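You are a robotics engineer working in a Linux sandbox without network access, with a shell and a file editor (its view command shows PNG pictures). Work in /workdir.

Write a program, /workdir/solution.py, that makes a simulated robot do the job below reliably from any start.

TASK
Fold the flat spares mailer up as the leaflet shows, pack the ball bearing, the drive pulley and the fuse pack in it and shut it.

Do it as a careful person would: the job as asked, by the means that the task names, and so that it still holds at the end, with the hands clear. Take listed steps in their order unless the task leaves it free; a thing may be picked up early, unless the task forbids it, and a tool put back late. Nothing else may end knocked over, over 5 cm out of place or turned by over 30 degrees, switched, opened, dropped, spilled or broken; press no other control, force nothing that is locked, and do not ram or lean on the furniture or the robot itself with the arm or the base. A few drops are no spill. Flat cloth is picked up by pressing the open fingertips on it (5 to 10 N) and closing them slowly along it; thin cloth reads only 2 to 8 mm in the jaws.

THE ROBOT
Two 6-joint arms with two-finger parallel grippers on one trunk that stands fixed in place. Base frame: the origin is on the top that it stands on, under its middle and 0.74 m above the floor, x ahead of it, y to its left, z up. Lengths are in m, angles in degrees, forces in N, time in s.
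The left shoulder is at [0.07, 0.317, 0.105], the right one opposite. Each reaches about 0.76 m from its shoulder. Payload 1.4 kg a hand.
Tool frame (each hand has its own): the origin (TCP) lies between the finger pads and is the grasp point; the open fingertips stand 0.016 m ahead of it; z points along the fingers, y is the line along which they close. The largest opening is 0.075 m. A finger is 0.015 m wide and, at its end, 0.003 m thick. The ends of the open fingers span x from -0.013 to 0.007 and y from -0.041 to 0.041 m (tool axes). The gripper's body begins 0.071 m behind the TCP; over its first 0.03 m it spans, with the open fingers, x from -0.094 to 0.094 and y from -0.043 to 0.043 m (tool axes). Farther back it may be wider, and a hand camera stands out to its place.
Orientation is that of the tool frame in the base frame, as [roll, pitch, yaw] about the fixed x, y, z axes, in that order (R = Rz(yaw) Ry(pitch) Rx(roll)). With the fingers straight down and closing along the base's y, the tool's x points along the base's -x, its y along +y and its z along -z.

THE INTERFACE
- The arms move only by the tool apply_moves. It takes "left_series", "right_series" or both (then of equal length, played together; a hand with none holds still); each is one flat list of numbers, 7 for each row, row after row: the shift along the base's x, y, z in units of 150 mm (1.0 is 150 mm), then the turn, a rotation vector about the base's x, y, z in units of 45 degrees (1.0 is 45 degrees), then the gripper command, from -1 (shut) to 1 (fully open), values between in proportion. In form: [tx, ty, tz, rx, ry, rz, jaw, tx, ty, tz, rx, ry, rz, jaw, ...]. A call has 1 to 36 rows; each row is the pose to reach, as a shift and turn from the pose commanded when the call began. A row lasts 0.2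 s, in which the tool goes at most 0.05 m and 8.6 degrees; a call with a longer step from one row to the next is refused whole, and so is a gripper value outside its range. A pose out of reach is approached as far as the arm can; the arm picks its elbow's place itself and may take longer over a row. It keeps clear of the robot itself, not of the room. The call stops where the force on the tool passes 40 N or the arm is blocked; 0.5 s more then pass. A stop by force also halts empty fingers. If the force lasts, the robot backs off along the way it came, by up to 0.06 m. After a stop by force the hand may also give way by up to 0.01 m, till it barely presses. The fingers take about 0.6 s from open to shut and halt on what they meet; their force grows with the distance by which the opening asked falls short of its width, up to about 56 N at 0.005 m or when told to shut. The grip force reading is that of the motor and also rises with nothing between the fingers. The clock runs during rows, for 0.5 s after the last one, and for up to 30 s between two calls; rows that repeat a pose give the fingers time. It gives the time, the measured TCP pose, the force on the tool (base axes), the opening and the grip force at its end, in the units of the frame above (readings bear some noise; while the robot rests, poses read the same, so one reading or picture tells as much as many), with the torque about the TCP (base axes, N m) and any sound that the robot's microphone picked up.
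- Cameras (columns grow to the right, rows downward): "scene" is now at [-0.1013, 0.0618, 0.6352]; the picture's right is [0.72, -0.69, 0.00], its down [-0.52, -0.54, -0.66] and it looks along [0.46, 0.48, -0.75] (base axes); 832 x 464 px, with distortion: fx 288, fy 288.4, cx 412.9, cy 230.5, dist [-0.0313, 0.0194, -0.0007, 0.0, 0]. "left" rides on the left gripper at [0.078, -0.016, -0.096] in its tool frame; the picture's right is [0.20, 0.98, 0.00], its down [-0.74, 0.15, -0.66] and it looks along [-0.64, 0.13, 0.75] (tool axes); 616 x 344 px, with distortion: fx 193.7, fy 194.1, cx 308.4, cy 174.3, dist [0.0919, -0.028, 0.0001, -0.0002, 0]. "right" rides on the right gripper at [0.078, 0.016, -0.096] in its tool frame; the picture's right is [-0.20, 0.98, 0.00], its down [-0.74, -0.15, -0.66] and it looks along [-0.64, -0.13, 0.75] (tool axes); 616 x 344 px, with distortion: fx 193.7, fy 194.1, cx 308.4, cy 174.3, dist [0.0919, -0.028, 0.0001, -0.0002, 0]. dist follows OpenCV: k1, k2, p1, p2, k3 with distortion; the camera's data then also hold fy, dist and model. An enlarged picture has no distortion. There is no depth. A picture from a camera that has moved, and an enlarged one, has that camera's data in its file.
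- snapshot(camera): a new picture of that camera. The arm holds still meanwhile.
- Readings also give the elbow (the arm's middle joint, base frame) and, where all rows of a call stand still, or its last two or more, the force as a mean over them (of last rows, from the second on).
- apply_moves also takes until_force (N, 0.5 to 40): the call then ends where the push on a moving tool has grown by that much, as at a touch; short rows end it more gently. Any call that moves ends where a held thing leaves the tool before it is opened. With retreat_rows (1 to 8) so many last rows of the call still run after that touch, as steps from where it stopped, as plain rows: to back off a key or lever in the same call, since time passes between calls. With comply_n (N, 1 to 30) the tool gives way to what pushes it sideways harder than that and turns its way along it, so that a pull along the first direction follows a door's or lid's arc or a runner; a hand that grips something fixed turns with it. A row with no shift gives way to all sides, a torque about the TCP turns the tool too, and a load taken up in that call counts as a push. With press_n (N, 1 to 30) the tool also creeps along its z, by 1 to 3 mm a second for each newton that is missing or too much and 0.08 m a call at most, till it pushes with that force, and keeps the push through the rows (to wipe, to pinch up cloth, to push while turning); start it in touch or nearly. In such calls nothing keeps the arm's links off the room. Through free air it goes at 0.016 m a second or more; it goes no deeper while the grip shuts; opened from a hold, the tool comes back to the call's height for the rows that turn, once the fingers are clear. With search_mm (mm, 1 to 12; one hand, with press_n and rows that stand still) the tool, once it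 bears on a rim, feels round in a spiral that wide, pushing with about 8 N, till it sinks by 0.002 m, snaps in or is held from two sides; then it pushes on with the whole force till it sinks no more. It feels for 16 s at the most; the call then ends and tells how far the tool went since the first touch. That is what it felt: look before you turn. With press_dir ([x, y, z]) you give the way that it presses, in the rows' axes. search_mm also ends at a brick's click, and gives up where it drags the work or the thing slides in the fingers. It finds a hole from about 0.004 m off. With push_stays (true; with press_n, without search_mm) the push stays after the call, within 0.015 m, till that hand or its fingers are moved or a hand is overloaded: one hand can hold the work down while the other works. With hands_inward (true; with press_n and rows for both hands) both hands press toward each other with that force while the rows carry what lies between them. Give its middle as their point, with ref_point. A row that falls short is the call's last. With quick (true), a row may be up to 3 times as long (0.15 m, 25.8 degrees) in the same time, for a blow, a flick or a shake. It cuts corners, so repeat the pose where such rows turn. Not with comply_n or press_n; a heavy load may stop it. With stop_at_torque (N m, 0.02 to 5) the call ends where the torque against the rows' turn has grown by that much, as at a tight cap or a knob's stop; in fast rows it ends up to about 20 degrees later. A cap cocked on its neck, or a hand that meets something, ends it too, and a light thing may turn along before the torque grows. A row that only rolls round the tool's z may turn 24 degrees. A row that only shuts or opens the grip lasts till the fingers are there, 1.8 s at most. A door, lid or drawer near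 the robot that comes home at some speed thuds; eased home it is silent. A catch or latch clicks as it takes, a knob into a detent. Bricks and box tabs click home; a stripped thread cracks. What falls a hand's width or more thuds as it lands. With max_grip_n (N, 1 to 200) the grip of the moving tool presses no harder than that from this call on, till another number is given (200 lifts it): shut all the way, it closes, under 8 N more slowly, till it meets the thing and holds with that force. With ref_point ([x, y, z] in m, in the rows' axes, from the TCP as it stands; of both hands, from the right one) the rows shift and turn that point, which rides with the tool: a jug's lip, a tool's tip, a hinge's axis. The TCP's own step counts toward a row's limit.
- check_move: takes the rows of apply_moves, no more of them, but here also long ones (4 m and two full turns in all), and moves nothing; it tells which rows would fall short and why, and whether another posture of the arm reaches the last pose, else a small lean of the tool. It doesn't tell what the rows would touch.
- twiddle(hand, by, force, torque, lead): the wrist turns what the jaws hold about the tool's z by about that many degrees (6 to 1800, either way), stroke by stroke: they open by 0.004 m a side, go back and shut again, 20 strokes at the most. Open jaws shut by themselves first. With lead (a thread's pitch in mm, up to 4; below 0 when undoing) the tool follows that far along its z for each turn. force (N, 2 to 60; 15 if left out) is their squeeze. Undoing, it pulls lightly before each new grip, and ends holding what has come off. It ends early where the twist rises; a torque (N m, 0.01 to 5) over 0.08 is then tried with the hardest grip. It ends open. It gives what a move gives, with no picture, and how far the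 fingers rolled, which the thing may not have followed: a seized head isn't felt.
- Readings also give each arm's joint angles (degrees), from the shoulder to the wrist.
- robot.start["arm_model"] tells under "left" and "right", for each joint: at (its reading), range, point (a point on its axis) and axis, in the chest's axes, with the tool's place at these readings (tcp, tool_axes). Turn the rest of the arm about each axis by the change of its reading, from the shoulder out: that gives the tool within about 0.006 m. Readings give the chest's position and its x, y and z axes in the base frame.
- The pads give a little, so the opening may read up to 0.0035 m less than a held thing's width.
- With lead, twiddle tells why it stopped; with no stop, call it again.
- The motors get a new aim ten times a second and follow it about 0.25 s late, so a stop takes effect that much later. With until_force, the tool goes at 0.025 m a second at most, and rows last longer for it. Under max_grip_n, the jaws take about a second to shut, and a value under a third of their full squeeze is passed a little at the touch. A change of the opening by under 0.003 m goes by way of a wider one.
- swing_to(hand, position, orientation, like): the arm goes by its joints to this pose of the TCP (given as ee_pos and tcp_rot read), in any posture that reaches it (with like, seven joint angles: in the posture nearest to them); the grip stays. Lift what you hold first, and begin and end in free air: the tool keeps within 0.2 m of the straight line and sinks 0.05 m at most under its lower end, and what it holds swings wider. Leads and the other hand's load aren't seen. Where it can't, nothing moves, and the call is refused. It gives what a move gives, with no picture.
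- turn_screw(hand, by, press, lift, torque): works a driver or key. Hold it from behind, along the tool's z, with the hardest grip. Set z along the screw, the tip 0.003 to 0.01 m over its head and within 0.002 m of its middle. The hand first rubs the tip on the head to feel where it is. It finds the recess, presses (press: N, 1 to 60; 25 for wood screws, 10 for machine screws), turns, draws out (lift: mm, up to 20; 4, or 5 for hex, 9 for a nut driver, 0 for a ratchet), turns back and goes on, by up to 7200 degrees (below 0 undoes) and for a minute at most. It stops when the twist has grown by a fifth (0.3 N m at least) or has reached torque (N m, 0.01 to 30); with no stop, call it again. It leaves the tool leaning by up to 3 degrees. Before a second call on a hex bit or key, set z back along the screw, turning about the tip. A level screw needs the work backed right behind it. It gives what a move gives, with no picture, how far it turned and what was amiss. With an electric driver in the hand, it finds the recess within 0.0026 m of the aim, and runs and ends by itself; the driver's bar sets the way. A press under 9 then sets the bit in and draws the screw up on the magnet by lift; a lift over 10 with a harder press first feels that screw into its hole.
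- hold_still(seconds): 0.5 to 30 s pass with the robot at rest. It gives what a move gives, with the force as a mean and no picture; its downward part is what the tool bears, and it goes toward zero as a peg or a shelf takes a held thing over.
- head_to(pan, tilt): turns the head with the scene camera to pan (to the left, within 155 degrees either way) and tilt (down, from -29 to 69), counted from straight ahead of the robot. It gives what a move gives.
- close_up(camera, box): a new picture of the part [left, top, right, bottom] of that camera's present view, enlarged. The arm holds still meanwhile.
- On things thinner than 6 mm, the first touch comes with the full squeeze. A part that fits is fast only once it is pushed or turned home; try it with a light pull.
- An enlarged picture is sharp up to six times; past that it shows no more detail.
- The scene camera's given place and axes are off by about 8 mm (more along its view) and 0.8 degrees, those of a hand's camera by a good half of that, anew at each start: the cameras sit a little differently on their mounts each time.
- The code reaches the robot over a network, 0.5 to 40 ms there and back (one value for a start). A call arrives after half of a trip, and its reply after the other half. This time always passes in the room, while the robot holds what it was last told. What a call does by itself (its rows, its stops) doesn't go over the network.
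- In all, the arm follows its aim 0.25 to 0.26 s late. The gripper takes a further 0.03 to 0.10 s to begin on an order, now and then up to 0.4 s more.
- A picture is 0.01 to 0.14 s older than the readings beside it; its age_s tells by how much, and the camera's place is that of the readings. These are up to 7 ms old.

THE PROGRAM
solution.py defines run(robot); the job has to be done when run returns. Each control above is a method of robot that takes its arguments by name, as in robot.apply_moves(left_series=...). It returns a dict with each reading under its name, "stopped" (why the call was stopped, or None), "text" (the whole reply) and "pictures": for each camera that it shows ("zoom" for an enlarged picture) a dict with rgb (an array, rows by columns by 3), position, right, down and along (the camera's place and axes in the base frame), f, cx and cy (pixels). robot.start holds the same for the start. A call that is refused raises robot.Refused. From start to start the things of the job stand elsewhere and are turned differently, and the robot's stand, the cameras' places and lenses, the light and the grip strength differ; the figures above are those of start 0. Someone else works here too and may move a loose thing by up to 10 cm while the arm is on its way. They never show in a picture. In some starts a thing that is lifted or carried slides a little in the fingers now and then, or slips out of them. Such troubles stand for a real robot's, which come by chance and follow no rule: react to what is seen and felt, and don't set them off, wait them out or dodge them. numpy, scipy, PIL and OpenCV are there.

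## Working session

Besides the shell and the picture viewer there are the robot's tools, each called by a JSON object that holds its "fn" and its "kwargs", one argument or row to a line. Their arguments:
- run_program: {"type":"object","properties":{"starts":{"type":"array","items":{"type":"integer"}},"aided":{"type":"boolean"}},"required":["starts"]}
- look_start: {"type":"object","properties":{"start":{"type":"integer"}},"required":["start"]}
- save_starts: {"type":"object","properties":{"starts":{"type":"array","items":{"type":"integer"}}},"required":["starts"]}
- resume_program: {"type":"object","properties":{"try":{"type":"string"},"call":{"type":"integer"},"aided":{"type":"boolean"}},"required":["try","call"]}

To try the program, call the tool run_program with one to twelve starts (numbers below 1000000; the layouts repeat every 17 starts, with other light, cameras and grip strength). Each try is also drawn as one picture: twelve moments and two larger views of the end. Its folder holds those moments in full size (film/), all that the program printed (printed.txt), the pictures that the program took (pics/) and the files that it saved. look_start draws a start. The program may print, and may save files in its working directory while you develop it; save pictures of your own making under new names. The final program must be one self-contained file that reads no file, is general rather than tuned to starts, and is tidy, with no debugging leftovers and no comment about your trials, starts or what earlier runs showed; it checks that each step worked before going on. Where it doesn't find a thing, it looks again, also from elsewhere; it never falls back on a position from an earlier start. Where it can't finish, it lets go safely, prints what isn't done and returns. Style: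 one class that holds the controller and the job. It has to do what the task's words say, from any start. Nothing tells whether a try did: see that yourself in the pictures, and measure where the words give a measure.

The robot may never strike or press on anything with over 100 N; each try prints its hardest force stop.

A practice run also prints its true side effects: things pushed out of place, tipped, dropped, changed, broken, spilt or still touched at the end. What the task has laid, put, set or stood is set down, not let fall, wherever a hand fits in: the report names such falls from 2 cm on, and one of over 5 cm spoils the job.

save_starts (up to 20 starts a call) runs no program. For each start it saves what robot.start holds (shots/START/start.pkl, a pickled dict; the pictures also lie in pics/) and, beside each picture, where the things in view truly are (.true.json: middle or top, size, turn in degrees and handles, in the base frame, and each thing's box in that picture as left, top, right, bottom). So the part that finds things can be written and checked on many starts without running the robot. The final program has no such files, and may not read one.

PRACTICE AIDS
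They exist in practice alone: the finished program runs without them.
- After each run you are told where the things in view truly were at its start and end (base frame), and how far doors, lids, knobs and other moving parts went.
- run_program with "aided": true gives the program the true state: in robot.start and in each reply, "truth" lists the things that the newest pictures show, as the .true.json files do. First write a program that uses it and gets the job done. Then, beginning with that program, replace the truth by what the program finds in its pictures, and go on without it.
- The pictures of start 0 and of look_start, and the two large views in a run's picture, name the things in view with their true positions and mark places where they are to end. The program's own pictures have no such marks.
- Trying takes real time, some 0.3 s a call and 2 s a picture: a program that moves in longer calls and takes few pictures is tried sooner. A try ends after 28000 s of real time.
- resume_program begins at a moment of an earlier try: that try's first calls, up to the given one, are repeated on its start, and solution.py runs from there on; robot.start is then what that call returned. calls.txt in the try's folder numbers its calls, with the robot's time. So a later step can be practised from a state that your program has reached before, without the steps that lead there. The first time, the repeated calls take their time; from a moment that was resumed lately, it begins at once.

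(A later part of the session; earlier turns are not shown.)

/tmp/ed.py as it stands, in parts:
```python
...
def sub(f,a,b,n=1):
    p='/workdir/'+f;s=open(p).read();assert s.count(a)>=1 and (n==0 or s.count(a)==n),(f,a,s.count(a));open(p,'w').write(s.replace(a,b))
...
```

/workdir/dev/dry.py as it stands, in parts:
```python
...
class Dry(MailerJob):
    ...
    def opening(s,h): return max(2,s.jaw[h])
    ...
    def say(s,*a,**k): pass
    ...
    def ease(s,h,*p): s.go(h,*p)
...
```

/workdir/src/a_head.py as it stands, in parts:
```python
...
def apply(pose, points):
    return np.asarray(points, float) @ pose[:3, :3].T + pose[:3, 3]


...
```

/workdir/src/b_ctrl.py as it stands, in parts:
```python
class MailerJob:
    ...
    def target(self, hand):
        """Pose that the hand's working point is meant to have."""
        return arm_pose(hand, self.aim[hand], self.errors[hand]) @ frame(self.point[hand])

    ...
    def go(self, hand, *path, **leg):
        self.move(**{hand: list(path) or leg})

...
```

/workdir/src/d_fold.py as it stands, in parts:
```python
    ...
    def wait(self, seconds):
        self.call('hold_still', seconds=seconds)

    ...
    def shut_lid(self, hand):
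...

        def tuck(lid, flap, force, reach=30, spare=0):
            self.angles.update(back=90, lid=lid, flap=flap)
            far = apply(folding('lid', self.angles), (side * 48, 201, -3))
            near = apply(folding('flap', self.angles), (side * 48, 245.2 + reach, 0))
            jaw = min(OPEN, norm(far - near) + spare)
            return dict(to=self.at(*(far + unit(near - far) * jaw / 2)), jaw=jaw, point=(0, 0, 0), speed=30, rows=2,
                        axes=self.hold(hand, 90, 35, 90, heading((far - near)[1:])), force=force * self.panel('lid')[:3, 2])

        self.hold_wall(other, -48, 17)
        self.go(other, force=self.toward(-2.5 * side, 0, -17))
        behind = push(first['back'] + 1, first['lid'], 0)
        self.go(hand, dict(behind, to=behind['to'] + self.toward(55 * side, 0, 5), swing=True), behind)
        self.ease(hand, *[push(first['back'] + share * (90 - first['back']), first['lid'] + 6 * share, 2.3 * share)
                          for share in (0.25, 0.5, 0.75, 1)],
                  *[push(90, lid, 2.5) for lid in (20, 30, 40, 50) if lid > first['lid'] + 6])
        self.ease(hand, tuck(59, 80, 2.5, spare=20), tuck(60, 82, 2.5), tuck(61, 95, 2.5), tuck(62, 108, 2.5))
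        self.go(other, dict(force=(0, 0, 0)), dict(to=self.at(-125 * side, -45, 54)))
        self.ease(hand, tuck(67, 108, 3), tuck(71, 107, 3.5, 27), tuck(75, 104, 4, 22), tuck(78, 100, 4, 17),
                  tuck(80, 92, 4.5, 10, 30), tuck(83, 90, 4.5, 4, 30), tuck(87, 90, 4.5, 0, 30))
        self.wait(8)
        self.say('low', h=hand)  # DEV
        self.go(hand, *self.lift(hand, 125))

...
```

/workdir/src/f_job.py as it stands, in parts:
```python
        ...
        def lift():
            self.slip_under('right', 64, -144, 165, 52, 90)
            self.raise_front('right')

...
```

```bash
cd /workdir; cat src/b_ctrl.py; sed -n '/def shut_lid/,/def press_lid/p' /tmp/src_076/d_fold.py; cat dev/sh.sh dev/sum.sh dev/x.py dev/full.py
```

```text
class MailerJob:
    """The robot's controller and the job."""

    def __init__(self, robot):
        self.robot = robot
        self.reading = robot.start
        self.errors = {hand: np.zeros(len(ERROR_SPREAD)) for hand in HANDS}
        self.sightings = {hand: [] for hand in HANDS}
        self.fingertips = {hand: [] for hand in HANDS}
        self.lag = {hand: JOINT_LAG.copy() for hand in HANDS}
        self.trim = {hand: np.zeros((2, 6)) for hand in HANDS}
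        self.jaw = {hand: OPEN for hand in HANDS}
        self.point = {hand: np.zeros(3) for hand in HANDS}
        self.command, self.aim, self.way, self.force, self.mount = {}, {}, {}, {}, {}
        self.adopt_reading()
        self.head_error = np.zeros(6)
        self.overview = None
        self.carrying = None
        self.clicks = 0
        self.place = self.spot = None
        self.parts = {}
        self.bare = self.inland = self.clear = None
        self.angles = dict.fromkeys(CREASES, 0.0)

    # ------------------------------------------------------------ arms

    def call(self, control, **arguments):
        reply = getattr(self.robot, control)(**arguments)
        if 'left_ee_pos' in reply:
            self.reading = reply
        self.clicks += sum(line.count('click') for line in reply['text'].splitlines() if 'heard' in line)
        return reply

    def read_pose(self, hand):
        """Fingertip pose as the motors tell it."""
        axes = Rotation.from_euler('xyz', self.reading[hand + '_tcp_rot'], degrees=True).as_matrix()
        return frame(1e3 * vec(*self.reading[hand + '_ee_pos']) + axes @ TCP_TO_TIP, axes)

    def joints(self, hand):
        return inverse(hand, self.read_pose(hand))

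    def opening(self, hand):
        return 1e3 * self.reading[hand + '_opening']

    def play(self, hand):
        return np.tanh(5 * (self.command[hand] - self.joints(hand)))

    def adopt_reading(self):
        """Takes the arms' present posture as their command, as the robot does at a stop."""
        for hand in HANDS:
            self.command[hand] = self.aim[hand] = self.joints(hand)
            self.way[hand], self.force[hand] = np.zeros(6), np.zeros(3)
        self.adrift = set(HANDS)

    def tip(self, hand):
        """Where the hand's working point is."""
        q = self.joints(hand) - LINK_FLEX * self.bend(hand)
        return apply(arm_pose(hand, q, self.errors[hand], self.play(hand)), self.point[hand])

    def bend(self, hand):
        return deflection(hand, self.aim[hand], self.force[hand], self.point[hand])

    def target(self, hand):
        """Pose that the hand's working point is meant to have."""
        return arm_pose(hand, self.aim[hand], self.errors[hand]) @ frame(self.point[hand])

    def solve(self, hand, position, axes, point=(0, 0, 0)):
        """Joint readings at which a point of the tool truly has this pose."""
        errors = self.errors[hand]
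        q = inverse(hand, np.linalg.inv(base_shift(hand, errors)) @ frame(position - axes @ point, axes))
        return q - errors[:6] - sag(hand, q - errors[:6])

    def room(self, hand, legs):
        """How near to a joint's end these legs take the arm."""
        return min(joint_margin(self.solve(hand, leg['to'], leg['axes'], leg.get('point', (0, 0, 0)))) for leg in legs)

    def leg(self, hand, to=None, axes=None, jaw=None, force=None, point=None, speed=60, swing=False, rows=1):
        """One leg of a path: the rows it needs, and its joints, jaw and force at a share of the way.

        `point` is the tool point that goes to `to` and pushes with `force`; it stays in use afterwards.
        A swing goes by the joints, without dipping, and eases in and out; other legs are straight.
        """
        if point is not None:
            self.point[hand] = vec(*point)
        start, q0, jaw0, force0 = self.target(hand), self.aim[hand], self.jaw[hand], self.force[hand]
        to = start[:3, 3] if to is None else to
        axes = start[:3, :3] if axes is None else axes
        jaw = jaw0 if jaw is None else jaw
        force = force0 if force is None else vec(*force)
        shift, turn = to - start[:3, 3], rotvec(axes @ start[:3, :3].T)
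        q1 = self.solve(hand, to, axes, self.point[hand])
        if joint_margin(q1) < min(-5, joint_margin(q0)) or q1[2] < 10:
            raise Failed(f'the {hand} hand cannot reach {np.round(to)}')
        need = [rows, abs(jaw - jaw0) / 25, norm((force - force0) * (1, 1, 0.4)) / 2.5]
        if swing:
            need += [1 + norm(shift) / 30, 1 + norm(turn) / 5.3, 1 + abs(q1 - q0).max() / 6]
        else:
            need += [norm(shift) / (0.2 * speed), norm(turn) / 6]

        def at(share):
            if swing:
                eased = share ** 2 * (3 - 2 * share)
                pose = arm_pose(hand, q0 + (q1 - q0) * eased, self.errors[hand]) @ frame(self.point[hand])
                dip = max(0, start[2, 3] + eased * shift[2] - pose[2, 3])
                for rise in np.linspace(dip, 0, 9):
                    q = self.solve(hand, pose[:3, 3] + (0, 0, rise), pose[:3, :3], self.point[hand])
                    if joint_margin(q) > 0:
                        break
            else:
                q = self.solve(hand, start[:3, 3] + share * shift, rot(*share * turn) @ start[:3, :3],
                               self.point[hand])
            return q, jaw0 + share * (jaw - jaw0), force0 + share * (force - force0)

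        return int(np.ceil(max(need))), at

    def lead(self, hand):
        """Joint command that brings the soft, rubbing joints to their aim with the wanted push."""
        way, (below, above) = self.way[hand], self.lag[hand] + self.trim[hand]
        friction = (above + below) / 2 + way * ((above - below) / 2 + JOINT_PLAY)
        return self.aim[hand] + friction + (1 + LINK_FLEX) * self.bend(hand)

    def move(self, **paths):
        """Moves the hands along their paths (a leg, or a list of legs), leg by leg together."""
        paths = {hand: [path] if isinstance(path, dict) else path for hand, path in paths.items()}
        rows = {hand: [] for hand in paths}
        before = [dict(state) for state in (self.aim, self.jaw, self.force, self.way)]
        for legs in zip_longest(*paths.values(), fillvalue={}):
            try:
                plans = {hand: self.leg(hand, **leg) for hand, leg in zip(paths, legs)}
            except Failed:
                self.aim, self.jaw, self.force, self.way = before
                raise
            count = max(need for need, _ in plans.values())
            for hand, (_, at) in plans.items():
                for i in range(count):
                    q, self.jaw[hand], self.force[hand] = at((i + 1) / count)
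                    self.way[hand] = (self.way[hand] + (q - self.aim[hand]) / 0.12).clip(-1, 1)
                    self.trim[hand] *= np.exp(-abs(q - self.aim[hand]).max() / 12)
                    self.aim[hand] = q
                    rows[hand].append((self.lead(hand), self.jaw[hand]))
        self.send(rows)

    def go(self, hand, *path, **leg):
        self.move(**{hand: list(path) or leg})

    def ease(self, hand, *path):
        """Goes leg by leg, letting the soft joints and the card catch up after each."""
        for leg in path:
            self.go(hand, leg)

    def series(self, hand, rows):
        """Rows of joint commands and jaw openings, as the robot takes them."""
        origin, numbers = tcp_pose(hand, self.command[hand]), []
        for q, jaw in rows:
            pose = tcp_pose(hand, q)
            numbers += [*(pose - origin)[:3, 3] / 150, *rotvec(pose[:3, :3] @ origin[:3, :3].T) / 45,
                        np.clip(2 * jaw / OPEN - 1, -1, 1)]
        return [float(number) for number in numbers]

    def passable(self, hand, *legs):
        """Whether the arm can swing through these poses and keep well clear of the robot itself."""
        stops = [self.command[hand]] + [self.solve(hand, leg['to'] - 14 * unit(leg['to'] * (1, 1, 0)), leg['axes'])
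                                        for leg in legs]
        rows = [(q, self.jaw[hand]) for a, b in zip(stops, stops[1:]) for q in np.linspace(a, b, 36 // len(legs))[1:]]
        return 'would meet' not in self.call('check_move', **{hand + '_series': self.series(hand, rows)})['text']

    def send(self, rows):
        """Plays rows of joint commands and jaw openings, splitting those that are too long."""
        fine, last = [], {hand: self.command[hand] for hand in rows}
        for row in zip(*rows.values()):
            steps = [between(tcp_pose(hand, last[hand]), tcp_pose(hand, q)) for hand, (q, _) in zip(rows, row)]
            parts = 1 + int(max(max(norm(step[:3]) / 48, norm(step[3:]) / 8.3) for step in steps))
            fine += [{hand: (last[hand] + (q - last[hand]) * (i + 1) / parts, jaw)
                      for hand, (q, jaw) in zip(rows, row)} for i in range(parts)]
            last = {hand: q for hand, (q, _) in zip(rows, row)}
        while fine:
            batch = fine[:36]
            reply = self.call('apply_moves', **{hand + '_series': self.series(hand, [row[hand] for row in batch])
                                                for hand in batch[0]})
            self.command.update({hand: q for hand, (q, _) in batch[-1].items()})
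            gave_way = re.search(r'row (\d+).*held thing left', reply['stopped'] or '')
            if gave_way and not self.carrying:
                # Card that yields between the fingers ends a call too: take up the rows again.
                standing = {hand: (self.command[hand], self.jaw[hand]) for hand in HANDS}
                self.command, self.adrift = {hand: self.joints(hand) for hand in HANDS}, set(HANDS)
                return self.send({hand: [row.get(hand, standing[hand]) for row in fine[int(gave_way[1]) - 1:]]
                                  for hand in HANDS})
            if reply['stopped'] or 'out of reach' in reply['text']:
                self.adopt_reading()
                raise Failed(reply['stopped'] or 'a hand fell short of its path')
            fine = fine[36:]

    def settle(self, *hands, within=0.8):
        """Trims hands in free air onto their aim, learning how far each joint lags."""
        for _ in range(3):
            rows = {}
            for hand in hands:
                q = self.joints(hand)
                miss = self.aim[hand] + JOINT_PLAY * self.way[hand] - q
                for joint in np.nonzero(abs(self.way[hand]) == 1)[0]:
                    side = int(self.way[hand][joint] > 0)
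                    self.lag[hand][side, joint] += 0.15 * np.clip(miss[joint], -0.5, 0.5)
                    self.trim[hand][side, joint] += 0.85 * np.clip(miss[joint], -0.5, 0.5)
                if norm(self.tip(hand) - self.target(hand)[:3, 3]) > within:
                    self.way[hand] = np.where(abs(miss) > 0.1, np.sign(miss), self.way[hand])
                    rows[hand] = [(self.lead(hand), self.jaw[hand])] * 2
            if not rows:
                return
            self.send(rows)

    def lift(self, hand, height):
        """Legs that end a hand's push and raise it to this height at least."""
        x, y, z = self.target(hand)[:3, 3]
        return [dict(force=(0, 0, 0)), dict(to=vec(x, y, max(z, height)), speed=120)]

    def home(self, hand):
        return dict(to=REST_SPOT[hand], axes=pointing(), swing=True)

    def swing_round(self, hand, **leg):
        """Swings to a pose, by way of the resting spot if the direct way would meet the robot itself."""
        self.go(hand, *[] if self.passable(hand, leg) else [self.home(hand)], dict(leg, swing=True))

    def resting(self, hand):
        return norm(self.target(hand)[:3, 3] - REST_SPOT[hand]) < 1

    def rest(self, *hands):
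        """Lifts the hands and takes them out of the head camera's way."""
        for hand in sorted(hands or HANDS, key=lambda hand: -self.target(hand)[2, 3]):
            if not self.resting(hand):
                self.go(hand, *self.lift(hand, 70), dict(self.home(hand), point=(0, 0, 0)))
            if hand in self.adrift:
                self.anchor(hand)

    def let_go(self):
        """Puts down what is carried, ends all pushes and grips, and takes the hands away as far as it can."""
        spare = suppress(Failed, self.robot.Refused)
        hand, self.carrying = self.carrying, None
        if hand and 25 < self.opening(hand) < 60:
            with spare:
                self.go(hand, to=vec(*self.tip(hand)[:2], 7), speed=30)
        for hand in HANDS:
            with spare:
                self.go(hand, dict(force=(0, 0, 0)), dict(jaw=min(OPEN, self.opening(hand) + 20), rows=3))
        for hand in HANDS:
            pose = self.target(hand)
            back = dict(to=apply(pose, (0, 0, -55)), axes=pose[:3, :3], point=self.point[hand])
            if not self.resting(hand) and self.room(hand, [back]) > 0:
                with spare:
                    self.go(hand, back)
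        for hand in 2 * sorted(HANDS, key=lambda hand: -self.target(hand)[2, 3]):
            with spare:
                self.rest(hand)

    def anchor(self, hand):
        """Rows count from the robot's own command; an absolute move makes that known again."""
        tcp = forward(hand, self.command[hand]) @ frame(-TCP_TO_TIP)
        self.call('swing_to', hand=hand, position=(tcp[:3, 3] / 1e3).tolist(),
                  orientation=Rotation.from_matrix(tcp[:3, :3]).as_euler('xyz', degrees=True).tolist())
        self.adrift.discard(hand)

    # ------------------------------------------------------------ cameras

    def look(self, camera, box=None):
        """A new picture, with the camera's pose as well as it is known."""
        if box is None:
            picture = self.call('snapshot', camera=camera)['pictures'][camera]
        else:
            picture = self.call('close_up', camera=camera, box=[int(edge) for edge in box])['pictures']['zoom']
        axes = Rotation.from_matrix(np.array([picture[key] for key in ('right', 'down', 'along')]).T)
        told = frame(1e3 * vec(*picture['position']), axes.as_matrix())
        if camera == 'scene':
            pose = told @ nudge(self.head_error)
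        else:
            self.mount[camera] = np.linalg.inv(self.read_pose(camera)) @ told
            pose = self.camera_pose(camera, self.joints(camera), self.play(camera), self.errors[camera])
        return dict(rgb=np.asarray(picture['rgb'], np.float32), told=told, pose=pose,
                    focal=vec(picture['f'], picture.get('fy', picture['f'])),
                    centre=vec(picture['cx'], picture['cy']), dist=picture.get('dist', (0, 0)))

    def camera_pose(self, hand, q, play, errors):
        return arm_pose(hand, q, errors, play) @ self.mount[hand] @ nudge(errors[12:18])

    def turn_head(self, pan, tilt):
        self.call('head_to', pan=pan, tilt=tilt)
        self.overview = self.look('scene')

    def look_at(self, points):
        """An enlarged picture of these points from the head."""
        pixels = project(self.overview, points)
        size = vec(*self.overview['rgb'].shape[1::-1])
        half = size / 2 * np.clip(((np.ptp(pixels, axis=0) + 24) / size).max(), 1 / 6, 0.99)
        middle = np.clip((pixels.min(0) + pixels.max(0)) / 2, half, size - 1 - half)
        return self.look('scene', [*(middle - half), *(middle + half)])

    def locate_blank(self):
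        """Finds the flat blank from the head, and the head camera's error with it."""
        self.overview = self.look('scene')
        rough = search_blank(self.overview)
        view = self.look_at(apply(flat_frame(rough), OUTLINE))
        x, _, matches = fit_outline(
            view, lambda x: np.linalg.inv(flat_frame(rough + x[6:])) @ view['told'] @ nudge(x),
            vec(6, 6, 10, 0.6, 0.6, 0.6, 30, 30, 6), (24, 16, 10, 6, 4, 3))
        if matches < 100:
            return False
        self.head_error, self.place = x[:6], rough + x[6:]
        self.overview['pose'] = self.overview['told'] @ nudge(self.head_error)
        return True

    def sight_blank(self, hand):
        """Measures the hand camera's pose on the flat blank and refits the arm's errors."""
        view = self.look(hand)
        if self.opening(hand) > 70:
            self.fingertips[hand] += [({**view, 'rgb': None}, *tip)
                                      for tip in find_fingertips(view, self.mount[hand], self.opening(hand))]
        guess = np.linalg.inv(flat_frame(self.place)) @ view['pose']
        fits = [fit_outline(view, lambda x: guess @ nudge(x), vec(20, 20, 20, 6, 6, 6), reaches)
                for reaches in ((36, 24, 16, 10, 6, 4, 3), (10, 6, 4, 3))]
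        x, covariance, matches = max(fits, key=lambda fit: fit[2])
        self.note('sight', hand, x, matches)  # DEV
        if matches < 80:
            return False
        weight = np.linalg.cholesky(np.linalg.inv(covariance + np.diag(vec(0.7, 0.7, 0.7, 0.2, 0.2, 0.2) ** 2))).T
        self.sightings[hand].append((self.joints(hand), self.play(hand), view['pose'] @ nudge(x), weight))
        self.fit_arm(hand)
        return True

    def fit_arm(self, hand):
        def misfit(errors):
            mount = self.mount[hand] @ nudge(errors[12:18])
            return np.concatenate(
                [weight @ between(seen, self.camera_pose(hand, q, play, errors))
                 for q, play, seen, weight in self.sightings[hand]]
                + [project(view, corner, mount) - pixel for view, corner, pixel in self.fingertips[hand]]
                + [errors / ERROR_SPREAD])

        self.errors[hand] = least_squares(misfit, self.errors[hand], loss='soft_l1', f_scale=2,
                                          x_scale=ERROR_SPREAD, max_nfev=12).x

    def shut_lid(self, hand):
        """Swings the lid over on the far finger, tucks the flap in with the near one and lowers both."""
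        side, other, first = SIDE[hand], OTHER[hand], dict(self.angles)

        def push(wall, lid, force):
            self.angles.update(back=wall, lid=lid)
            pose = self.panel('lid')
            x, gap, drag, lean = (np.interp(wall + lid, (35, 90, 120, 145), values) for values in (
                (62, 58, 52, 48), (-15, -1, -2, -3), (0, 0, -0.2, -0.4), (58, 62, 50, 35)))
            return dict(to=apply(pose, (side * x, 200, gap)), axes=self.hold(hand, min(90, wall + lid), lean),
                        jaw=OPEN, point=(0, -39 * side, 0), force=force * pose[:3, :3] @ (0, drag, 1))

        def tuck(lid, jaw, tilt, force=2.5):
            self.angles.update(back=90, lid=lid)
            pose, axes = self.panel('lid'), self.hold(hand, 90, 35, 90, tilt)
            return dict(to=apply(pose, (side * 48, 201, -4)) + side * (jaw / 2 + 1.5) * axes[:, 1], axes=axes, jaw=jaw,
                        point=(0, 0, 0), force=force * pose[:3, 2], speed=30, rows=2)

        self.hold_wall(other, -48, 17)
        self.go(other, force=self.toward(-2.5 * side, 0, -17))
        behind = push(first['back'] + 3, first['lid'], 0)
        self.go(hand, dict(behind, to=behind['to'] + self.toward(55 * side, 0, 5), swing=True), behind)
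        self.trace(hand, 'lid', *[push(first['back'] + share * (90 - first['back']), first['lid'] + 6 * share, 2.3 * share)
                        for share in (0.25, 0.5, 0.75, 1)],
                *[push(90, lid, 2.5) for lid in (20, 30, 40) if lid > first['lid'] + 6],
                tuck(50, OPEN, 10), tuck(55, OPEN, 20), tuck(57, 52, 20), tuck(62, 51, 20))
        self.go(other, dict(force=(0, 0, 0)), dict(to=self.at(-125 * side, -45, 54)))
        self.trace(hand, 'lid', tuck(68, 52, 20, 3), tuck(71, 52, 20, 3.5), tuck(74, 52, 18, 4), tuck(77, 54, 14, 4),
                tuck(79, OPEN, 5, 4.5), tuck(82, OPEN, 0, 4.5), tuck(87, OPEN, 0, 4.5))
        self.wait(8)
        self.say('low', h=hand)  # DEV
        self.go(hand, *self.lift(hand, 125))
        self.angles.update(back=88, lid=88, flap=90)

    def press_lid(self, hand):
grep -vE "^\[[0-9]*\] (62|6[0-9]|7[0-9]),1[67]" /workdir/runs/$1*/say.txt | sed 's/ ;[0-9]* / ; /g;s/\.[0-9]\b//g;s#/[89][0-9]/[89][0-9] ;# ;#g;s/; the commanded.*//'| cut -c1-${W:-420} | head -${N:-12}
# sum.sh run [pattern]
for d in /workdir/runs/$1*; do echo "== $(basename $d)"; grep -E "TROUBLE|AGAIN|FAILED|leant|end t|recentre|thud${2:+|$2}" $d/say.txt | sed 's/np.float[36][24]//g;s/array//g;s/ | [-0-9].*//' | cut -c1-${W:-170} | uniq | head -${N:-14}; done


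def main(s):
    s.FROM=8;s.work()


ONCE=False
def main(s):
    s.FROM=FIRST;s.work()
    if s.T: s.where()
```

```bash
cd /workdir; cat dev/hook.py; dev/sh.sh 081
```

```text
import pickle,json,base64,zlib,time,traceback
np.set_printoptions(precision=1,suppress=True,linewidth=200)
W=dict;ONCE=True;L,R_='left','right'
class Dev(MailerJob):
    def __init__(s,robot):
        s.n=0;s.T={};super().__init__(robot)
        if STATE:
            d=pickle.loads(zlib.decompress(base64.b64decode(STATE)));s.__dict__.update(d)
            if s.overview: s.overview['rgb']=np.zeros((464,832,3),np.float32)
        s.tr(robot.start)
    def tr(s,r):
        for t in r.get('truth') or []: s.T[t['name'].replace('flat spares mailer ','')]=t
        N=[t['name'][19:] for t in r.get('truth') or []]
        if 'lid' in N and 'back wall' not in N and 'back wall' in s.T:
            t=s.T['lid'];d=vec(*t['centre'])-t['pivot'];s.T['back wall']['now']=float(np.degrees(np.arctan2(d[2],d@np.cross((0,0,1),t['axis'])))%360-t['now'])
    def call(s,c,**k):
        r=super().call(c,**k);s.n+=1;s.tr(r)
        if c=='apply_moves':
            for l in r['text'].split('\n'):
                if not l.startswith(('clock','left_','right_','chest','head','left joints','right joints','stops so far')): s.out(f'  >>{s.n} '+l[:200])
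        with open('log.jsonl','a') as f: f.write(json.dumps({'n':s.n,'c':c,'r':{k:v for k,v in r.items() if k not in('pictures','text','truth')},'T':s.T,**{k:{h:list(v) for h,v in getattr(s,k).items()} for k in('aim','command','way','force')}})+'\n')
        return r
    def out(s,l):
        if not QUIET: print(l)
        with open('say.txt','a') as f: f.write(l+'\n')
    def note(s,*a):
        with open('say.txt','a') as f: f.write(f'  ({s.n}) '+' '.join(' '.join(f'{x:.1f}' if isinstance(x,float) else str(x) for x in a).split())+'\n')
    def look(s,camera,box=None):
        v=super().look(camera,box)
        cv2.imwrite(f'v{s.n:03d}.png',v['rgb'][...,::-1].astype(np.uint8))
        pickle.dump({**v,'rgb':None,'camera':camera,'state':s.state()},open(f'v{s.n:03d}.pkl','wb'));return v
    def state(s):
        d={k:v for k,v in s.__dict__.items() if k!='robot'};d['reading']={k:v for k,v in s.reading.items() if k not in('pictures','text','truth','arm_model')}
        if s.overview: d['overview']={**s.overview,'rgb':None}
        return d
    NAMES={'front':'front wall','top':'wall top','inner':'inner wall','back':'back wall','flap':'lid flap','left wing':'left lid wing','right wing':'right lid wing'}
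    def tang(s): return {k:s.T[s.NAMES.get(k,k)]['now'] for k in CREASES}
    def traw(s):
        a=s.tang();P=np.array([apply(folding(k,a),(c[1],c[2],1.6)) for k,c in CREASES.items()]);Q=1e3*np.array([s.T[s.NAMES.get(k,k)]['pivot'] for k in CREASES])
        i=[0,1,2,3,4,5,6,7];m=s.T['flat spares mailer']
        return least_squares(lambda x:(apply(flat_frame(x),P[i])-Q[i])[:,:2].ravel(),[m['centre'][0]*1e3,m['centre'][1]*1e3,m['yaw']],loss='cauchy').x
    def tie(s): s.link=flat_frame(s.place)@np.linalg.inv(flat_frame(s.traw()))
    def tplace(s):
        f=s.link@flat_frame(s.traw());return vec(f[0,3],f[1,3],heading(f[:,0]))
    def true(s): s.place=s.tplace();s.angles=s.tang()
    FROM=0;PANEL='base'
    def ease(s,h,*path):
        if not s.T: return super().ease(h,*path)
        o='';name=s.PANEL
        for l in path:
            try: s.go(h,l)
            except Failed: s.say(o);raise
            p=s.box(s.tip(h));F=rot(z=-s.place[2])@s.reading[h+"_force"];a=s.tang();q=apply(np.linalg.inv(flat_frame(s.tplace())@folding(name,a)),s.tip(h))
            o+=f'{q[0]:.0f},{q[1]:.1f},{q[2]:.1f} F{F[0]:.0f},{F[1]:.0f},{F[2]:.0f} '+'/'.join(f'{a[k]:.0f}' for k in (s.WATCH or [name]))+' ;'+str(s.n)+' '
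        s.say(o)
    WATCH=()
    def again(s,w):
        s.say('AGAIN',w);print('again',s.n,w)
        if ONCE: raise Failed('once')
    def compare(s,ev,borne,place,angles,ranges):
        sh=lambda k:''.join(w[0] for w in k.split()) if ' ' in k else k
        if not s.T: return s.out(f'  obs {place} {ev:.0f} {borne:.2f} '+' '.join(f'{sh(k)}{angles[k]:.0f}' for k in ranges))
        t=s.tang();s.out(' '.join((f'  obs{s.n} {place} err{place-s.tplace()} {ev:.0f} {borne:.2f} '+' '.join(f'{sh(k)}={t[k]:.0f}{angles[k]-t[k]:+.0f}' for k in ranges)).split()))
    def observe(s,*r): o=super().observe(*r);s.keep();return o
    def where(s):
        s.out('  parts '+' '.join(f"{k[0]}{apply(np.linalg.inv(flat_frame(s.traw())),1e3*vec(*s.T[k]['centre']))}t{s.T[k]['tilt']}" for k in PARTS if k in s.T))
    def drawmap(s,name='map.png',extra=None):
        im=plan_view(s.overview,MAP_GRID,0)*.7;im[s.bare]+=(0,50,0);im[s.clear<0]+=(120,0,0);im[abs(s.inland-4)<3]=255
        if extra is not None: im[extra]+=(0,0,90)
        im=im.clip(0,255).astype(np.uint8)
        for p in s.parts.values(): cv2.circle(im,tuple(map(int,to_map(p))),7,(255,255,0),1)
        cv2.imwrite(name,im.transpose(1,0,2)[::-1,::-1,::-1])
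    def keep(s):
        with open('states.pkl','ab') as f: pickle.dump(s.state(),f)
    def track(s,h,miss,extra):
        I=lambda v:','.join(f'{x:.0f}' for x in rot(z=-s.place[2])@v)
        o=f'{s.n}: e{I(miss)} F{I(s.force[h])} '+('/'.join(f'{s.tang()[k]:.0f}' for k in s.WATCH) if s.T else '')
        s.out(o) if s.WATCH else s.note(o)
    def box(s,p): return apply(np.linalg.inv(flat_frame(s.place)),p)
    def pic(s,m=150,y0=-150,y1=150,z=60): return s.look_at([s.at(x,y,zz) for x in(-m,m) for y in(y0,y1) for zz in(0,z)])
    def say(s,*a,h=()):
        o=f'[{s.n}] '+' '.join(f'{x:.1f}' if isinstance(x,float) else str(x) for x in a)
        for k in ([h] if isinstance(h,str) else h if s.place is not None else ()): o+=f' {k[0]}:{s.box(s.tip(k))} F{np.round(rot(z=-s.place[2])@s.reading[k+"_force"]).astype(int)} o{s.opening(k):.0f}'
        m=s.T.get('flat spares mailer')
        if m: o+=f' | {m["centre"][0]*1e3:.0f},{m["centre"][1]*1e3:.0f},{m["centre"][2]*1e3:.0f},{m["yaw"]:.0f},{m["tilt"]} '+' '.join(''.join(w[0] for w in k.split())+f'={t["now"]:.0f}' for k,t in sorted(s.T.items()) if 'now' in t and abs(t['now']-getattr(s,'was',{}).get(k,0))>0.7)
        s.was={k:(t['now'] if abs(t['now']-getattr(s,'was',{}).get(k,0))>0.7 else getattr(s,'was',{}).get(k,0)) for k,t in s.T.items() if 'now' in t}
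        s.out(' '.join(o.split()).replace('[ ','[').replace(' ]',']'))
        with open('states.pkl','ab') as f: pickle.dump(s.state(),f)
def run(robot):
    s=Dev(robot)
    try: main(s)
    except Failed as e: s.say('FAILED',str(e)[:150],h=HANDS if s.place is not None else ());print('FAILED',s.n,str(e)[:100])
    s.say('end t=',s.reading['clock'])
[490] 51,-36,94 F-2,6,3 90/57/80 ; 52,-34,91 F-3,3,5 90/61/82 ; 51,-34,89 F-2,4,5 91/62/94 ; 49,-31,87 F-3,3,6 90/62/107 ; | 274,18,2,-91,0 l=62 lf=107
[498] 51,-37,72 F-3,4,2 91/72/100 ; 51,-38,67 F-2,3,4 91/75/99 ; 51,-38,60 F3,-4,1 90/82/95 ; 51,-38,59 F3,-4,1 89/85/93 ; 50,-27,61 F2,-4,1 88/80/95 ; 50,-32,57 F2,-2,-1 91/84/95 ; 49,-32,57 F-0,0,9 91/85/94 ; | 265,15,2,-96,0 bw=91 l=85 lf=94 rbe=90
[499] low r:[49 -47 56] F[1 0 8] o75 | 265,15,2,-96,0
obs503 [248 9 -96] err[ 0 -0 0. ] 127 0.93 back=51+34 lid=51+23 flap=81+3
obs503 [250 9 -96] err[2. 0 0] 132 1.00 back=51-9 lid=51+9 flap=81-1
obs503 [249 9 -96] err[1. 0 0] 61 0.84 back=51-1 lid=51-16 flap=81+4
[503] AGAIN shut | 264,15,2,-97,0 bw=51 lbe=89 llw=86 l=51 lf=81 rbe=88
[503] FAILED once | 264,15,2,-97,0
[505] end t= 1201 | 264,15,2,-97,0
```

```bash
cd /workdir; for s in 19 24 27; do echo == $s; grep -A7 -E "\] low" runs/078_start$s/say.txt | grep -vE "^  obs|>>" | cut -c1-150; grep -A6 -E "\] pressed" runs/078_start$s/say.txt | grep -E "obs" | head -1 | cut -c1-150;  grep -A6 -E "\] low" runs/078_start$s/say.txt | grep -E "obs" | head -1 | cut -c1-150; done; cat src/a_head.py | sed -n 1,120p
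```

```text
== 19
[556] low r:[53.9 -54.6 51.4] F[1 2 6] o75 | 274,11,2,-99,0 l=92 lf=88
obs562 [258.2 16.4 -99. ] err[2.9 0.1 0.1] 154 1.00 back=87+3 lid=92-1 flap=88-4
obs562 [258.3 16.7 -98.9] err[3. 0.4 0.1] 119 0.84 back=87-23 lid=92-2 flap=88-7
obs562 [258.2 16.3 -99. ] err[2.9 0. 0.1] 67 0.71 back=87-49 lid=92-86 flap=88-3
[562] AGAIN shut | 274,11,2,-99,0 bw=87 lbe=89 l=92 rbe=89
[562] recentre [5.4 -1.1 9.] | 274,11,2,-99,0
obs566 [261. 25.8 -90.6] err[ 2.7 -1.5 0. ] 184 1.00
[577] 89,-17.4,49.3 F12,-7,8 87/94/85/91/92 ;570 89,-17.4,49.3 F6,-3,19 87/94/85/91/92 ;571 89,-17.3,49.2 F8,-5,20 87/94/85/91/92 ;572 88,-17.6,48.1 F
--
[586] low r:[62.3 -62.3 50.3] F[2 2 8] o74 | 280,27,2,-88,0 wt=88
obs590 [264.9 32.5 -88.4] err[ 2.8 0.2 -0. ] 147 0.99 back=87+4 lid=95-18 flap=84+7
obs590 [252.2 32.4 -88.4] err[-9.9 0. -0.1] 83 0.89 back=87-13 lid=95-22 flap=84+5
obs590 [264.8 32.3 -88.5] err[ 2.7 -0.1 -0.2] 71 0.72 back=87-30 lid=95-61 flap=84+1
[590] AGAIN shut | 281,28,2,-88,0
[601] 49,-11.5,66.0 F3,-4,-3 87/95/84/91/92 ;594 50,-12.4,62.9 F0,-1,2 87/95/84/91/92 ;595 50,-12.5,60.8 F-2,-1,3 87/95/84/91/92 ;596 53,-13.9,56.7 F0
[609] 59,-42.3,61.7 F-4,4,2 87/95/84/91/92 ;603 59,-42.6,61.6 F-3,4,4 87/95/84/91/92 ;604 59,-42.3,60.5 F5,-4,2 87/95/84/91/92 ;605 63,-48.9,50.4 F2,-
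[610] low r:[61. -64.2 50.9] F[2 1 10] o74 | 281,29,2,-88,0
obs614 [265.8 35. -87.8] err[ 2.7 -0.1 -0.2] 176 0.93 back=87+4 lid=95-26 flap=84+10
obs614 [265.8 35.1 -87.8] err[ 2.7 -0.1 -0.2] 136 0.86 back=87-16 lid=95-13 flap=84-4
obs614 [265.8 35. -87.8] err[ 2.7 -0.2 -0.2] 87 0.73 back=87-61 lid=95-90 flap=84+1
[614] AGAIN shut | 282,30,2,-87,0
[625] 50,-8.3,77.2 F3,-5,-4 87/95/84/91/92 ;618 52,-7.8,76.1 F-0,-1,3 87/95/84/91/92 ;619 54,-10.8,71.5 F-0,-0,3 87/95/84/91/92 ;620 56,-13.9,66.8 F-1
[633] 60,-44.6,61.3 F-3,4,2 87/95/84/91/92 ;627 60,-44.2,59.9 F-2,4,2 87/95/84/91/92 ;628 60,-44.1,58.9 F5,-4,2 87/95/84/91/92 ;629 59,-44.0,57.4 F4,-
[634] low r:[62. -64.4 50.8] F[1 1 10] o75 | 282,32,2,-87,0
obs638 [266.6 37.9 -87.4] err[ 3. 0.2 -0.2] 121 0.92 back=87+4 lid=95-26 flap=84+10
obs638 [266.7 37.8 -87.4] err[ 3.1 0. -0.2] 84 0.85 back=87-22 lid=95-5 flap=84-7
obs638 [266.5 37.5 -87.5] err[ 2.9 -0.3 -0.3] 91 0.74 back=87-27 lid=95-63 flap=84-4
[638] FAILED the lid does not stay shut | 282,33,2,-87,0
  parts b[-40.8 -14.8  12. ]t0 d[ 41.5 -11.4  12. ]t0 f[-2.  34.1 12. ]t0
[640] end t= 1473.3 | 282,33,2,-87,0
obs562 [258.2 16.4 -99. ] err[2.9 0.1 0.1] 154 1.00 back=87+3 lid=92-1 flap=88-4
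== 24
[446] low r:[46.7 -49.7 58.4] F[0 2 9] o75 | 274,13,2,-96,0 lf=46
obs452 [263.4 16.5 -95.9] err[ 2.3 0.1 -0. ] 112 0.96 back=50+40 lid=49+41 flap=68+26
obs452 [262.7 7.1 -95.8] err[ 1.6 -9.3 0.1] 114 0.93 back=50-6 lid=49+18 flap=68+14
obs452 [263.5 16.2 -95.9] err[ 2.3 -0.2 -0.1] 184 0.98 back=50+1 lid=49-7 flap=68-15
[452] AGAIN shut | 273,13,2,-97,0 bw=50 lbe=88 llw=87 l=49 lf=68
[465] 53,74.5,125.1 F1,-0,-3 56/49/68/90/89 ;456 51,49.7,120.5 F-0,0,-4 65/55/68/90/89 ;457 51,30.9,114.1 F0,1,-3 72/58/68/90/89 ;458 53,9.1,100.5 F5,
--
[474] low r:[57.4 -56.7 49.4] F[2 2 5] o75 | 273,13,2,-97,0
obs480 [262.9 16.5 -96. ] err[ 2.5 0.2 -0.1] 170 1.00 back=87+4 lid=91-2 flap=88+7
obs480 [262.6 17.7 -96. ] err[ 2.2 1.3 -0.1] 89 0.92 back=87-37 lid=91-7 flap=88-8
obs480 [262.9 16.3 -96. ] err[ 2.5 0. -0.1] 56 0.71 back=87-31 lid=91-57 flap=88-8
[480] AGAIN shut | 273,13,2,-97,0 bw=87 lbe=89 lf=88
[491] 88,-17.9,47.2 F12,-9,11 88/94/86/91/92 ;484 87,-18.1,47.2 F8,-5,19 87/94/86/91/92 ;485 87,-17.5,46.8 F9,-6,20 87/94/86/91/92 ;486 88,-16.8,45.3 
[499] 61,-41.4,60.3 F-2,2,2 87/94/86/91/92 ;493 61,-41.3,60.2 F-1,2,7 87/94/86/91/92 ;494 60,-41.3,59.5 F5,-2,2 87/94/86/91/92 ;495 60,-40.3,58.1 F5,-
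[500] low r:[62.9 -61.3 48.7] F[1 2 10] o75 | 270,15,2,-97,0
obs504 [261.4 19. -96.6] err[ 3.1 -0.5 -0.1] 137 1.00 back=87+4 lid=95-6 flap=84+10
obs504 [251. 21.1 -96.6] err[-7.3 1.6 -0.1] 75 0.93 back=87-10 lid=95-26 flap=84+4
obs504 [260.8 19.3 -96.5] err[ 2.5 -0.2 0. ] 8 0.69 back=87-33 lid=95-61 flap=84+1
[504] AGAIN shut | 271,16,2,-97,0
[515] 88,-17.9,46.8 F13,-8,12 88/95/84/92/92 ;508 88,-17.8,46.9 F9,-6,18 88/95/85/92/92 ;509 88,-17.0,46.3 F9,-6,20 88/95/85/92/92 ;510 88,-17.5,45.2 
[523] 61,-40.0,60.5 F-1,2,3 87/95/85/92/92 ;517 61,-40.0,60.1 F1,2,6 87/95/85/92/92 ;518 60,-40.1,59.7 F5,-3,3 87/95/85/92/92 ;519 60,-39.2,58.6 F6,-2
[524] low r:[63.4 -60.3 48.5] F[3 3 9] o75 | 270,18,2,-97,0
obs528 [260.8 22.1 -96.6] err[ 2.7 -0.4 -0.1] 144 0.99 back=87+4 lid=95-6 flap=84-0
obs528 [250.5 24.4 -96.6] err[-7.6 1.9 -0.1] 78 0.93 back=87-10 lid=95-25 flap=84+4
obs528 [260.4 22.1 -96.7] err[ 2.3 -0.4 -0.2] 16 0.69 back=87-29 lid=95-63 flap=84-2
[528] FAILED the lid does not stay shut | 271,19,2,-97,0
  parts b[-42.3 -15.9  12. ]t0 d[ 35.7 -11.   12. ]t0 f[-1.7 36.6 12. ]t0
[530] end t= 1229.4 | 271,19,2,-97,0
obs452 [263.4 16.5 -95.9] err[ 2.3 0.1 -0. ] 112 0.96 back=50+40 lid=49+41 flap=68+26
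== 27
[423] low r:[56.7 -55.9 50.2] F[2 1 6] o75 | 277,12,2,-89,0
obs427 [278.8 6.2 -89.9] err[ 3.2 -0. 0.4] 192 1.00 back=87+4 lid=91-2 flap=88+7
obs427 [278.8 6.1 -89.9] err[ 3.2 -0.2 0.3] 156 0.95 back=87-37 lid=91-1 flap=88-3
obs427 [278.8 6.3 -89.9] err[3.2 0.1 0.4] 84 0.74 back=87-60 lid=91-53 flap=88-3
[427] AGAIN shut | 277,12,2,-89,0 bw=87 lbe=89 l=91 rbe=89
[438] 87,-14.9,49.1 F11,-9,10 88/94/86/90/92 ;431 87,-15.1,49.1 F7,-4,17 88/94/86/90/92 ;432 87,-15.1,49.0 F8,-4,21 88/94/86/90/92 ;433 87,-15.7,48.2 
[446] 60,-41.9,62.9 F-3,4,2 87/94/86/91/92 ;440 61,-42.8,60.6 F-1,3,3 87/94/86/91/92 ;441 61,-42.9,59.5 F4,-5,3 87/94/86/91/92 ;442 62,-46.6,52.2 F0,-
[447] low r:[61.5 -60. 49.9] F[2 2 9] o74 | 277,14,2,-89,0
obs451 [280.3 9.4 -89.1] err[3.2 0.2 0.3] 135 1.00 back=87+4 lid=95-5 flap=84+10
obs451 [280.3 9.3 -89.1] err[3.2 0.1 0.3] 138 0.87 back=87-20 lid=95-6 flap=84-5
obs451 [280.3 9.2 -89.1] err[ 3.2 -0. 0.2] 86 0.73 back=87-57 lid=95-62 flap=84-1
obs452 [280.6 9.6 -89.1] err[3.5 0.4 0.3] 110 0.99 back=87+4 lid=95-18 flap=84+6
obs452 [280.6 9.3 -89.1] err[3.5 0.1 0.2] 104 0.98 back=87-53 lid=95+6 flap=84+15
obs452 [283.5 9.6 -89.1] err[6.4 0.4 0.3] 37 0.72 back=87-59 lid=95-59 flap=84+1
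[452] AGAIN shut | 278,15,2,-89,0
--
[472] low r:[61.5 -61.3 50.3] F[1 2 9] o74 | 278,16,2,-88,0
obs476 [281.3 12. -88.4] err[ 3.4 -0.2 0.1] 128 0.98 back=87+5 lid=95-18 flap=84+3
obs476 [280.9 11.7 -88.4] err[ 3. -0.4 0.1] 132 0.94 back=87-26 lid=95-17 flap=84+1
obs476 [280.8 11.7 -88.4] err[ 3. -0.5 0. ] 88 0.73 back=87-53 lid=95-69 flap=84+2
[476] AGAIN shut | 279,17,2,-88,0
[487] 47,22.6,93.1 F-3,5,1 87/95/84/92/92 ;480 53,7.1,79.4 F-3,5,2 87/95/84/92/92 ;481 56,-3.7,67.2 F-3,5,2 87/95/84/92/92 ;482 57,-11.5,55.1 F-2,5,2 
[495] 62,-41.4,61.5 F-3,5,2 87/95/84/92/92 ;489 61,-42.2,60.7 F-1,4,5 87/95/84/92/92 ;490 60,-42.0,60.0 F6,-4,3 87/95/84/92/92 ;491 60,-40.7,58.9 F4,-
[496] low r:[60.9 -61.7 50.2] F[2 2 10] o75 | 279,19,2,-88,0
obs500 [281.3 13.9 -88. ] err[ 2.8 -0. 0.2] 126 0.98 back=87+3 lid=95-17 flap=84+5
obs500 [281.8 13.9 -88. ] err[ 3.4 -0.1 0.2] 125 0.94 back=87-18 lid=95-26 flap=84-4
obs500 [281.7 13.9 -88. ] err[ 3.3 -0.1 0.2] 93 0.74 back=87-58 lid=95-70 flap=84+6
[500] FAILED the lid does not stay shut | 279,19,2,-88,0
  parts b[-41.6 -18.6  12. ]t0 d[ 37.6 -14.9  12. ]t0 f[-2.2 35.8 12. ]t0
[502] end t= 1207.7 | 279,19,2,-88,0
obs427 [278.8 6.2 -89.9] err[ 3.2 -0. 0.4] 192 1.00 back=87+4 lid=91-2 flap=88+7
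"""Folds the spares mailer, packs the three parts and shuts it.

Lengths are in mm, angles in degrees, forces in N. The box frame has its origin
on the bench under the middle of the base panel, x to the mailer's right and
y toward the lid. A hand's pose is that of the point between its fingertips.
"""
import re
from contextlib import suppress
from itertools import zip_longest

import cv2
import numpy as np
from scipy.ndimage import find_objects, gaussian_filter, map_coordinates, maximum_filter
from scipy.optimize import least_squares
from scipy.spatial import ConvexHull
from scipy.spatial.transform import Rotation


def vec(*values):
    return np.array(values, float)


HANDS = ('left', 'right')
SIDE = {'left': -1, 'right': 1}
OTHER = {'left': 'right', 'right': 'left'}
ARM_BASE = {'left': vec(60, 300, 105), 'right': vec(60, -300, 105)}
REST_SPOT = {hand: base + (185, 0, 0) for hand, base in ARM_BASE.items()}
JOINT_MIN = vec(-148, -88, 2, -88, -88, -118)
JOINT_MAX = vec(148, 118, 175, 88, 88, 118)
JOINT_STIFFNESS = vec(80, 80, 80, 10, 10, 10) * 1e3      # N mm / rad
# How far a joint lags behind its command, going down and going up.
JOINT_LAG = np.array([(-0.42, -0.92, -1.06, -0.83, -0.8, -0.83), (0.36, 0.83, 0.74, 0.63, 0.85, 0.65)])
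JOINT_PLAY = vec(0.21, 0.03, 0.02, 0.07, 0.12, 0.05)
LINK_FLEX = 0.08                                        # give beyond the motors, as a share of theirs
FLANGE_TO_TOOL = np.array([[0, 0, 1.], [0, 1, 0], [-1, 0, 0]])
WRIST_TO_TIP = vec(182.3, 0, -44)
LINKS = [(2, (20, 0, 0)), (1, (0, 0, 264)), (1, (245, 0, 60)), (1, (74, 0, 0)), (2, (0, 0, 0)), (0, WRIST_TO_TIP)]
HAND_WEIGHT, HAND_CENTRE = vec(0, 0, -10), vec(-44, 0, -110)
TCP_TO_TIP = vec(0, 0, 16)
OPEN = 75.0
GRIP_POINT = vec(-3, 0, 0)
# Spread of an arm's errors: joint zeros, base shift and tilt, camera shift and tilt.
ERROR_SPREAD = vec(2, 2, 2, 4, 3, 3, 12, 12, 12, 1, 1, 1, 4, 4, 4, .5, .5, .5)

CARD = 3.2
HALF_OUTLINE = [(33, -168.4), (34.6, -171.2), (66, -171.2), (67.6, -168.4), (86.2, -168.4),
                (86.2, -124.7), (128, -124.7), (138.1, -105.5), (138.1, -66), (139.7, -66),
                (139.7, 66), (138.1, 66), (138.1, 100.3), (128, 119.6), (95.3, 119.6),
                (94.5, 123.9), (103, 129.3), (112, 140.5), (127.2, 166.3), (127.2, 222.3),
                (87.8, 237.7), (87.5, 245.2), (82.4, 245.2), (70.5, 285)]
OUTLINE = np.array([(x, y, CARD) for x, y in HALF_OUTLINE]
                   + [(-x, y, CARD) for x, y in HALF_OUTLINE[::-1]])
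CUTOUTS = [np.array([(side * x, y, CARD) for x, y in ((x0, y0), (x0, y1), (x1, y1), (x1, y0))][::side])
           for x0, x1, y0, y1 in ((32, 69, -65.2, -60.9), (93.2, 95.3, -117, -69), (91.6, 95.3, 69, 117))
           for side in (1, -1)]
# Each panel's parent, a point on its crease in the flat blank, and the heading from crease to panel.
CREASES = {'front': ('base', 0, -69.1, -90), 'top': ('front', 0, -117.2, -90), 'inner': ('top', 0, -123.9, -90),
           'back': ('base', 0, 69.1, 90), 'lid': ('back', 0, 117.2, 90), 'flap': ('lid', 0, 245.2, 90),
           'left side': ('base', -91.5, 0, 180), 'right side': ('base', 91.5, 0, 0),
           'left wing': ('lid', -87, 180, 180), 'right wing': ('lid', 87, 180, 0),
           'left front ear': ('left side', -117, -65.7, -90), 'right front ear': ('right side', 117, -65.7, -90),
           'left back ear': ('left side', -117, 65.7, 90), 'right back ear': ('right side', 117, 65.7, 90)}
# Panel outlines, anticlockwise: the right halves of those in the middle, and those on the right.
MIDDLE_PANELS = {'base': [(91.5, -69.1), (91.5, 69.1)], 'front': [(93.2, -117.2), (93.2, -69.1)],
                 'top': [(89.1, -123.9), (89.1, -117.2)], 'inner': [*HALF_OUTLINE[:5], (86.2, -123.9)],
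                 'back': [(91.6, 69.1), (91.6, 117.2)], 'lid': [(87.5, 117.2), (87.5, 245.2)],
                 'flap': [(82.4, 245.2), (70.5, 285)]}
RIGHT_PANELS = {'side': [(91.5, -66), (139.7, -66), (139.7, 66), (91.5, 66)],
                'wing': [(87.5, 122.8), *HALF_OUTLINE[15:21]],
                'front ear': [(95.3, -124.7), (128, -124.7), (138.1, -105.5), (138.1, -66), (95.3, -66)],
                'back ear': [(95.3, 66), (138.1, 66), (138.1, 100.3), (128, 119.6), (95.3, 119.6)]}
PANELS = {**{name: half + [(-x, y) for x, y in half[::-1]] for name, half in MIDDLE_PANELS.items()},
          **{f'{hand} {name}': [(side * x, y) for x, y in corners[::side]]
             for name, corners in RIGHT_PANELS.items() for hand, side in SIDE.items()}}
STANDING_SIDES = {hand + ' side': (55, 95) for hand in HANDS}
BLANK_MIDDLE = vec(0, 57, 0)
WORK_SPOT = vec(280, 15, -90)       # x, y, yaw: both hands reach it and the head sees into the box
HEAD_POSE = dict(pan=10.0, tilt=58.0)
# x, y, z in the box frame, then turn, lean and heading of the lean
CALIBRATION_POSES = [(120, 0, 70, 50, 15, 60), (100, -50, 70, -15, 10, 60), (120, -20, 80, 0, 35, 90),
                     (150, 50, 70, 25, 50, 90), (140, 60, 120, 60, 40, 80), (130, 110, 100, 90, 20, 45),
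                     (120, 170, 90, 120, 25, 70), (120, 50, 50, 125, 15, 80)]


class Failed(Exception):
    """A step of the job could not be done."""


# ---------------------------------------------------------------- geometry

def norm(v):
    return np.linalg.norm(v, axis=-1)


def unit(v):
    return v / (norm(v)[..., None] + 1e-12)


def wrap(angle):
    return (angle + 180) % 360 - 180


def heading(v):
    return np.degrees(np.arctan2(v[1], v[0]))


def rot(x=0.0, y=0.0, z=0.0):
    """Rotation matrix of a rotation vector."""
    return cv2.Rodrigues(np.radians(vec(x, y, z)))[0]


def rotvec(matrix):
    return np.degrees(Rotation.from_matrix(matrix[:3, :3]).as_rotvec())


def frame(origin=(0, 0, 0), axes=np.eye(3)):
    pose = np.eye(4)
    pose[:3, :3], pose[:3, 3] = axes, origin
    return pose
```

```bash
cd /workdir
python3 - <<'E'
exec(open('/workdir/dev/ed.py').read())
f='src/d_fold.py'
sub(f,"apply(pose, (side * x, 200, gap))","apply(pose, (side * x, 207, gap))")
sub(f,"def tuck(lid, flap, force, reach=30, spare=0):","def tuck(lid, flap, force, reach=27, spare=0):")
sub(f,"(side * 48, 201, -3))","(side * 48, 208, -3))")
sub(f,"tuck(59, 80, 2.5, spare=20), tuck(60, 82, 2.5), tuck(61, 95, 2.5), tuck(62, 108, 2.5))","tuck(59, 76, 2.5, spare=25), tuck(60, 80, 2.5), tuck(61, 95, 2.5), tuck(62, 108, 2.5))")
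sub(f,"""tuck(67, 108, 3), tuck(71, 107, 3.5, 27), tuck(75, 104, 4, 22), tuck(78, 100, 4, 17),
                  tuck(80, 92, 4.5, 10, 30), tuck(83, 90, 4.5, 4, 30), tuck(87, 90, 4.5, 0, 30))
        self.wait(8)
        self.say('low', h=hand)  # DEV
        self.go(hand, *self.lift(hand, 125))""","""tuck(67, 109, 2.5), tuck(71, 109, 2.5), tuck(75, 107, 2.5, 23), tuck(78, 102, 3, 15),
                  tuck(81, 96, 3.5, 4, 2), tuck(85, 92, 4, -6, 3), tuck(91, 90, 4, -11, 3))
        self.wait(8)
        self.say('low', h=hand)  # DEV
        self.ease(hand, dict(to=self.target(hand)[:3, 3] + (0, 0, 24), force=(0, 0, 0), speed=10))
        self.go(hand, *self.lift(hand, 125))""")
E
cat dev/ed.py; cat dev/mk.py; Q=1 python3 dev/mk.py dev/x.py 078_start17 475 && python3 dev/dry.py dev/x.py 078_start17 475 2>&1 | tail -20 | cut -c1-200
```

```text
import re,sys
def sub(f,a,b,n=1):
    p='/workdir/'+f;s=open(p).read();assert s.count(a)>=1 and (n==0 or s.count(a)==n),(f,a,s.count(a));open(p,'w').write(s.replace(a,b))
def method(f,name,new):
    p='/workdir/'+f;s=open(p).read();m=re.search(r'^( *)def '+name+r'\(.*?(?=^\n*\1(?:def |# ---)|^\n\n\S|\Z)',s,re.S|re.M);assert m,name
    open(p,'w').write(s[:m.start()]+new.strip('\n')+'\n'*bool(new)+s[m.end():])
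import sys,glob,pickle,zlib,base64,os
# mk.py exp.py [run call]
s=''.join(open(f).read() for f in sorted(glob.glob('/workdir/src/[a-y]_*.py')));st=None
if len(sys.argv)>2:
    f=open(glob.glob(f'/workdir/runs/{sys.argv[2]}*')[0]+'/states.pkl','rb')
    while f.peek(1):
        d=pickle.load(f)
        if d['n']==int(sys.argv[3]): st=base64.b64encode(zlib.compress(pickle.dumps(d))).decode()
    assert st
open('/workdir/solution.py','w').write(s+open('/workdir/dev/hook.py').read()+open(sys.argv[1]).read()+f'\nFIRST={int(os.environ.get("FROM",0))}\nQUIET={bool(os.environ.get("Q"))}\nSTATE={st!r}\n')
hold_down {'l':[-92,-48,50]} lf:ls=2
shut_lid {'r':[62,196,59]} rf:lid=1 rf:flap=1 rf:rw=1
ease {'r':[48,-30,90]} lf:lw=1
ease {'r':[0,-54,52]} rf:top=3 rf:inner=3
The mailer is folded, packed and shut.
dry time 66
```

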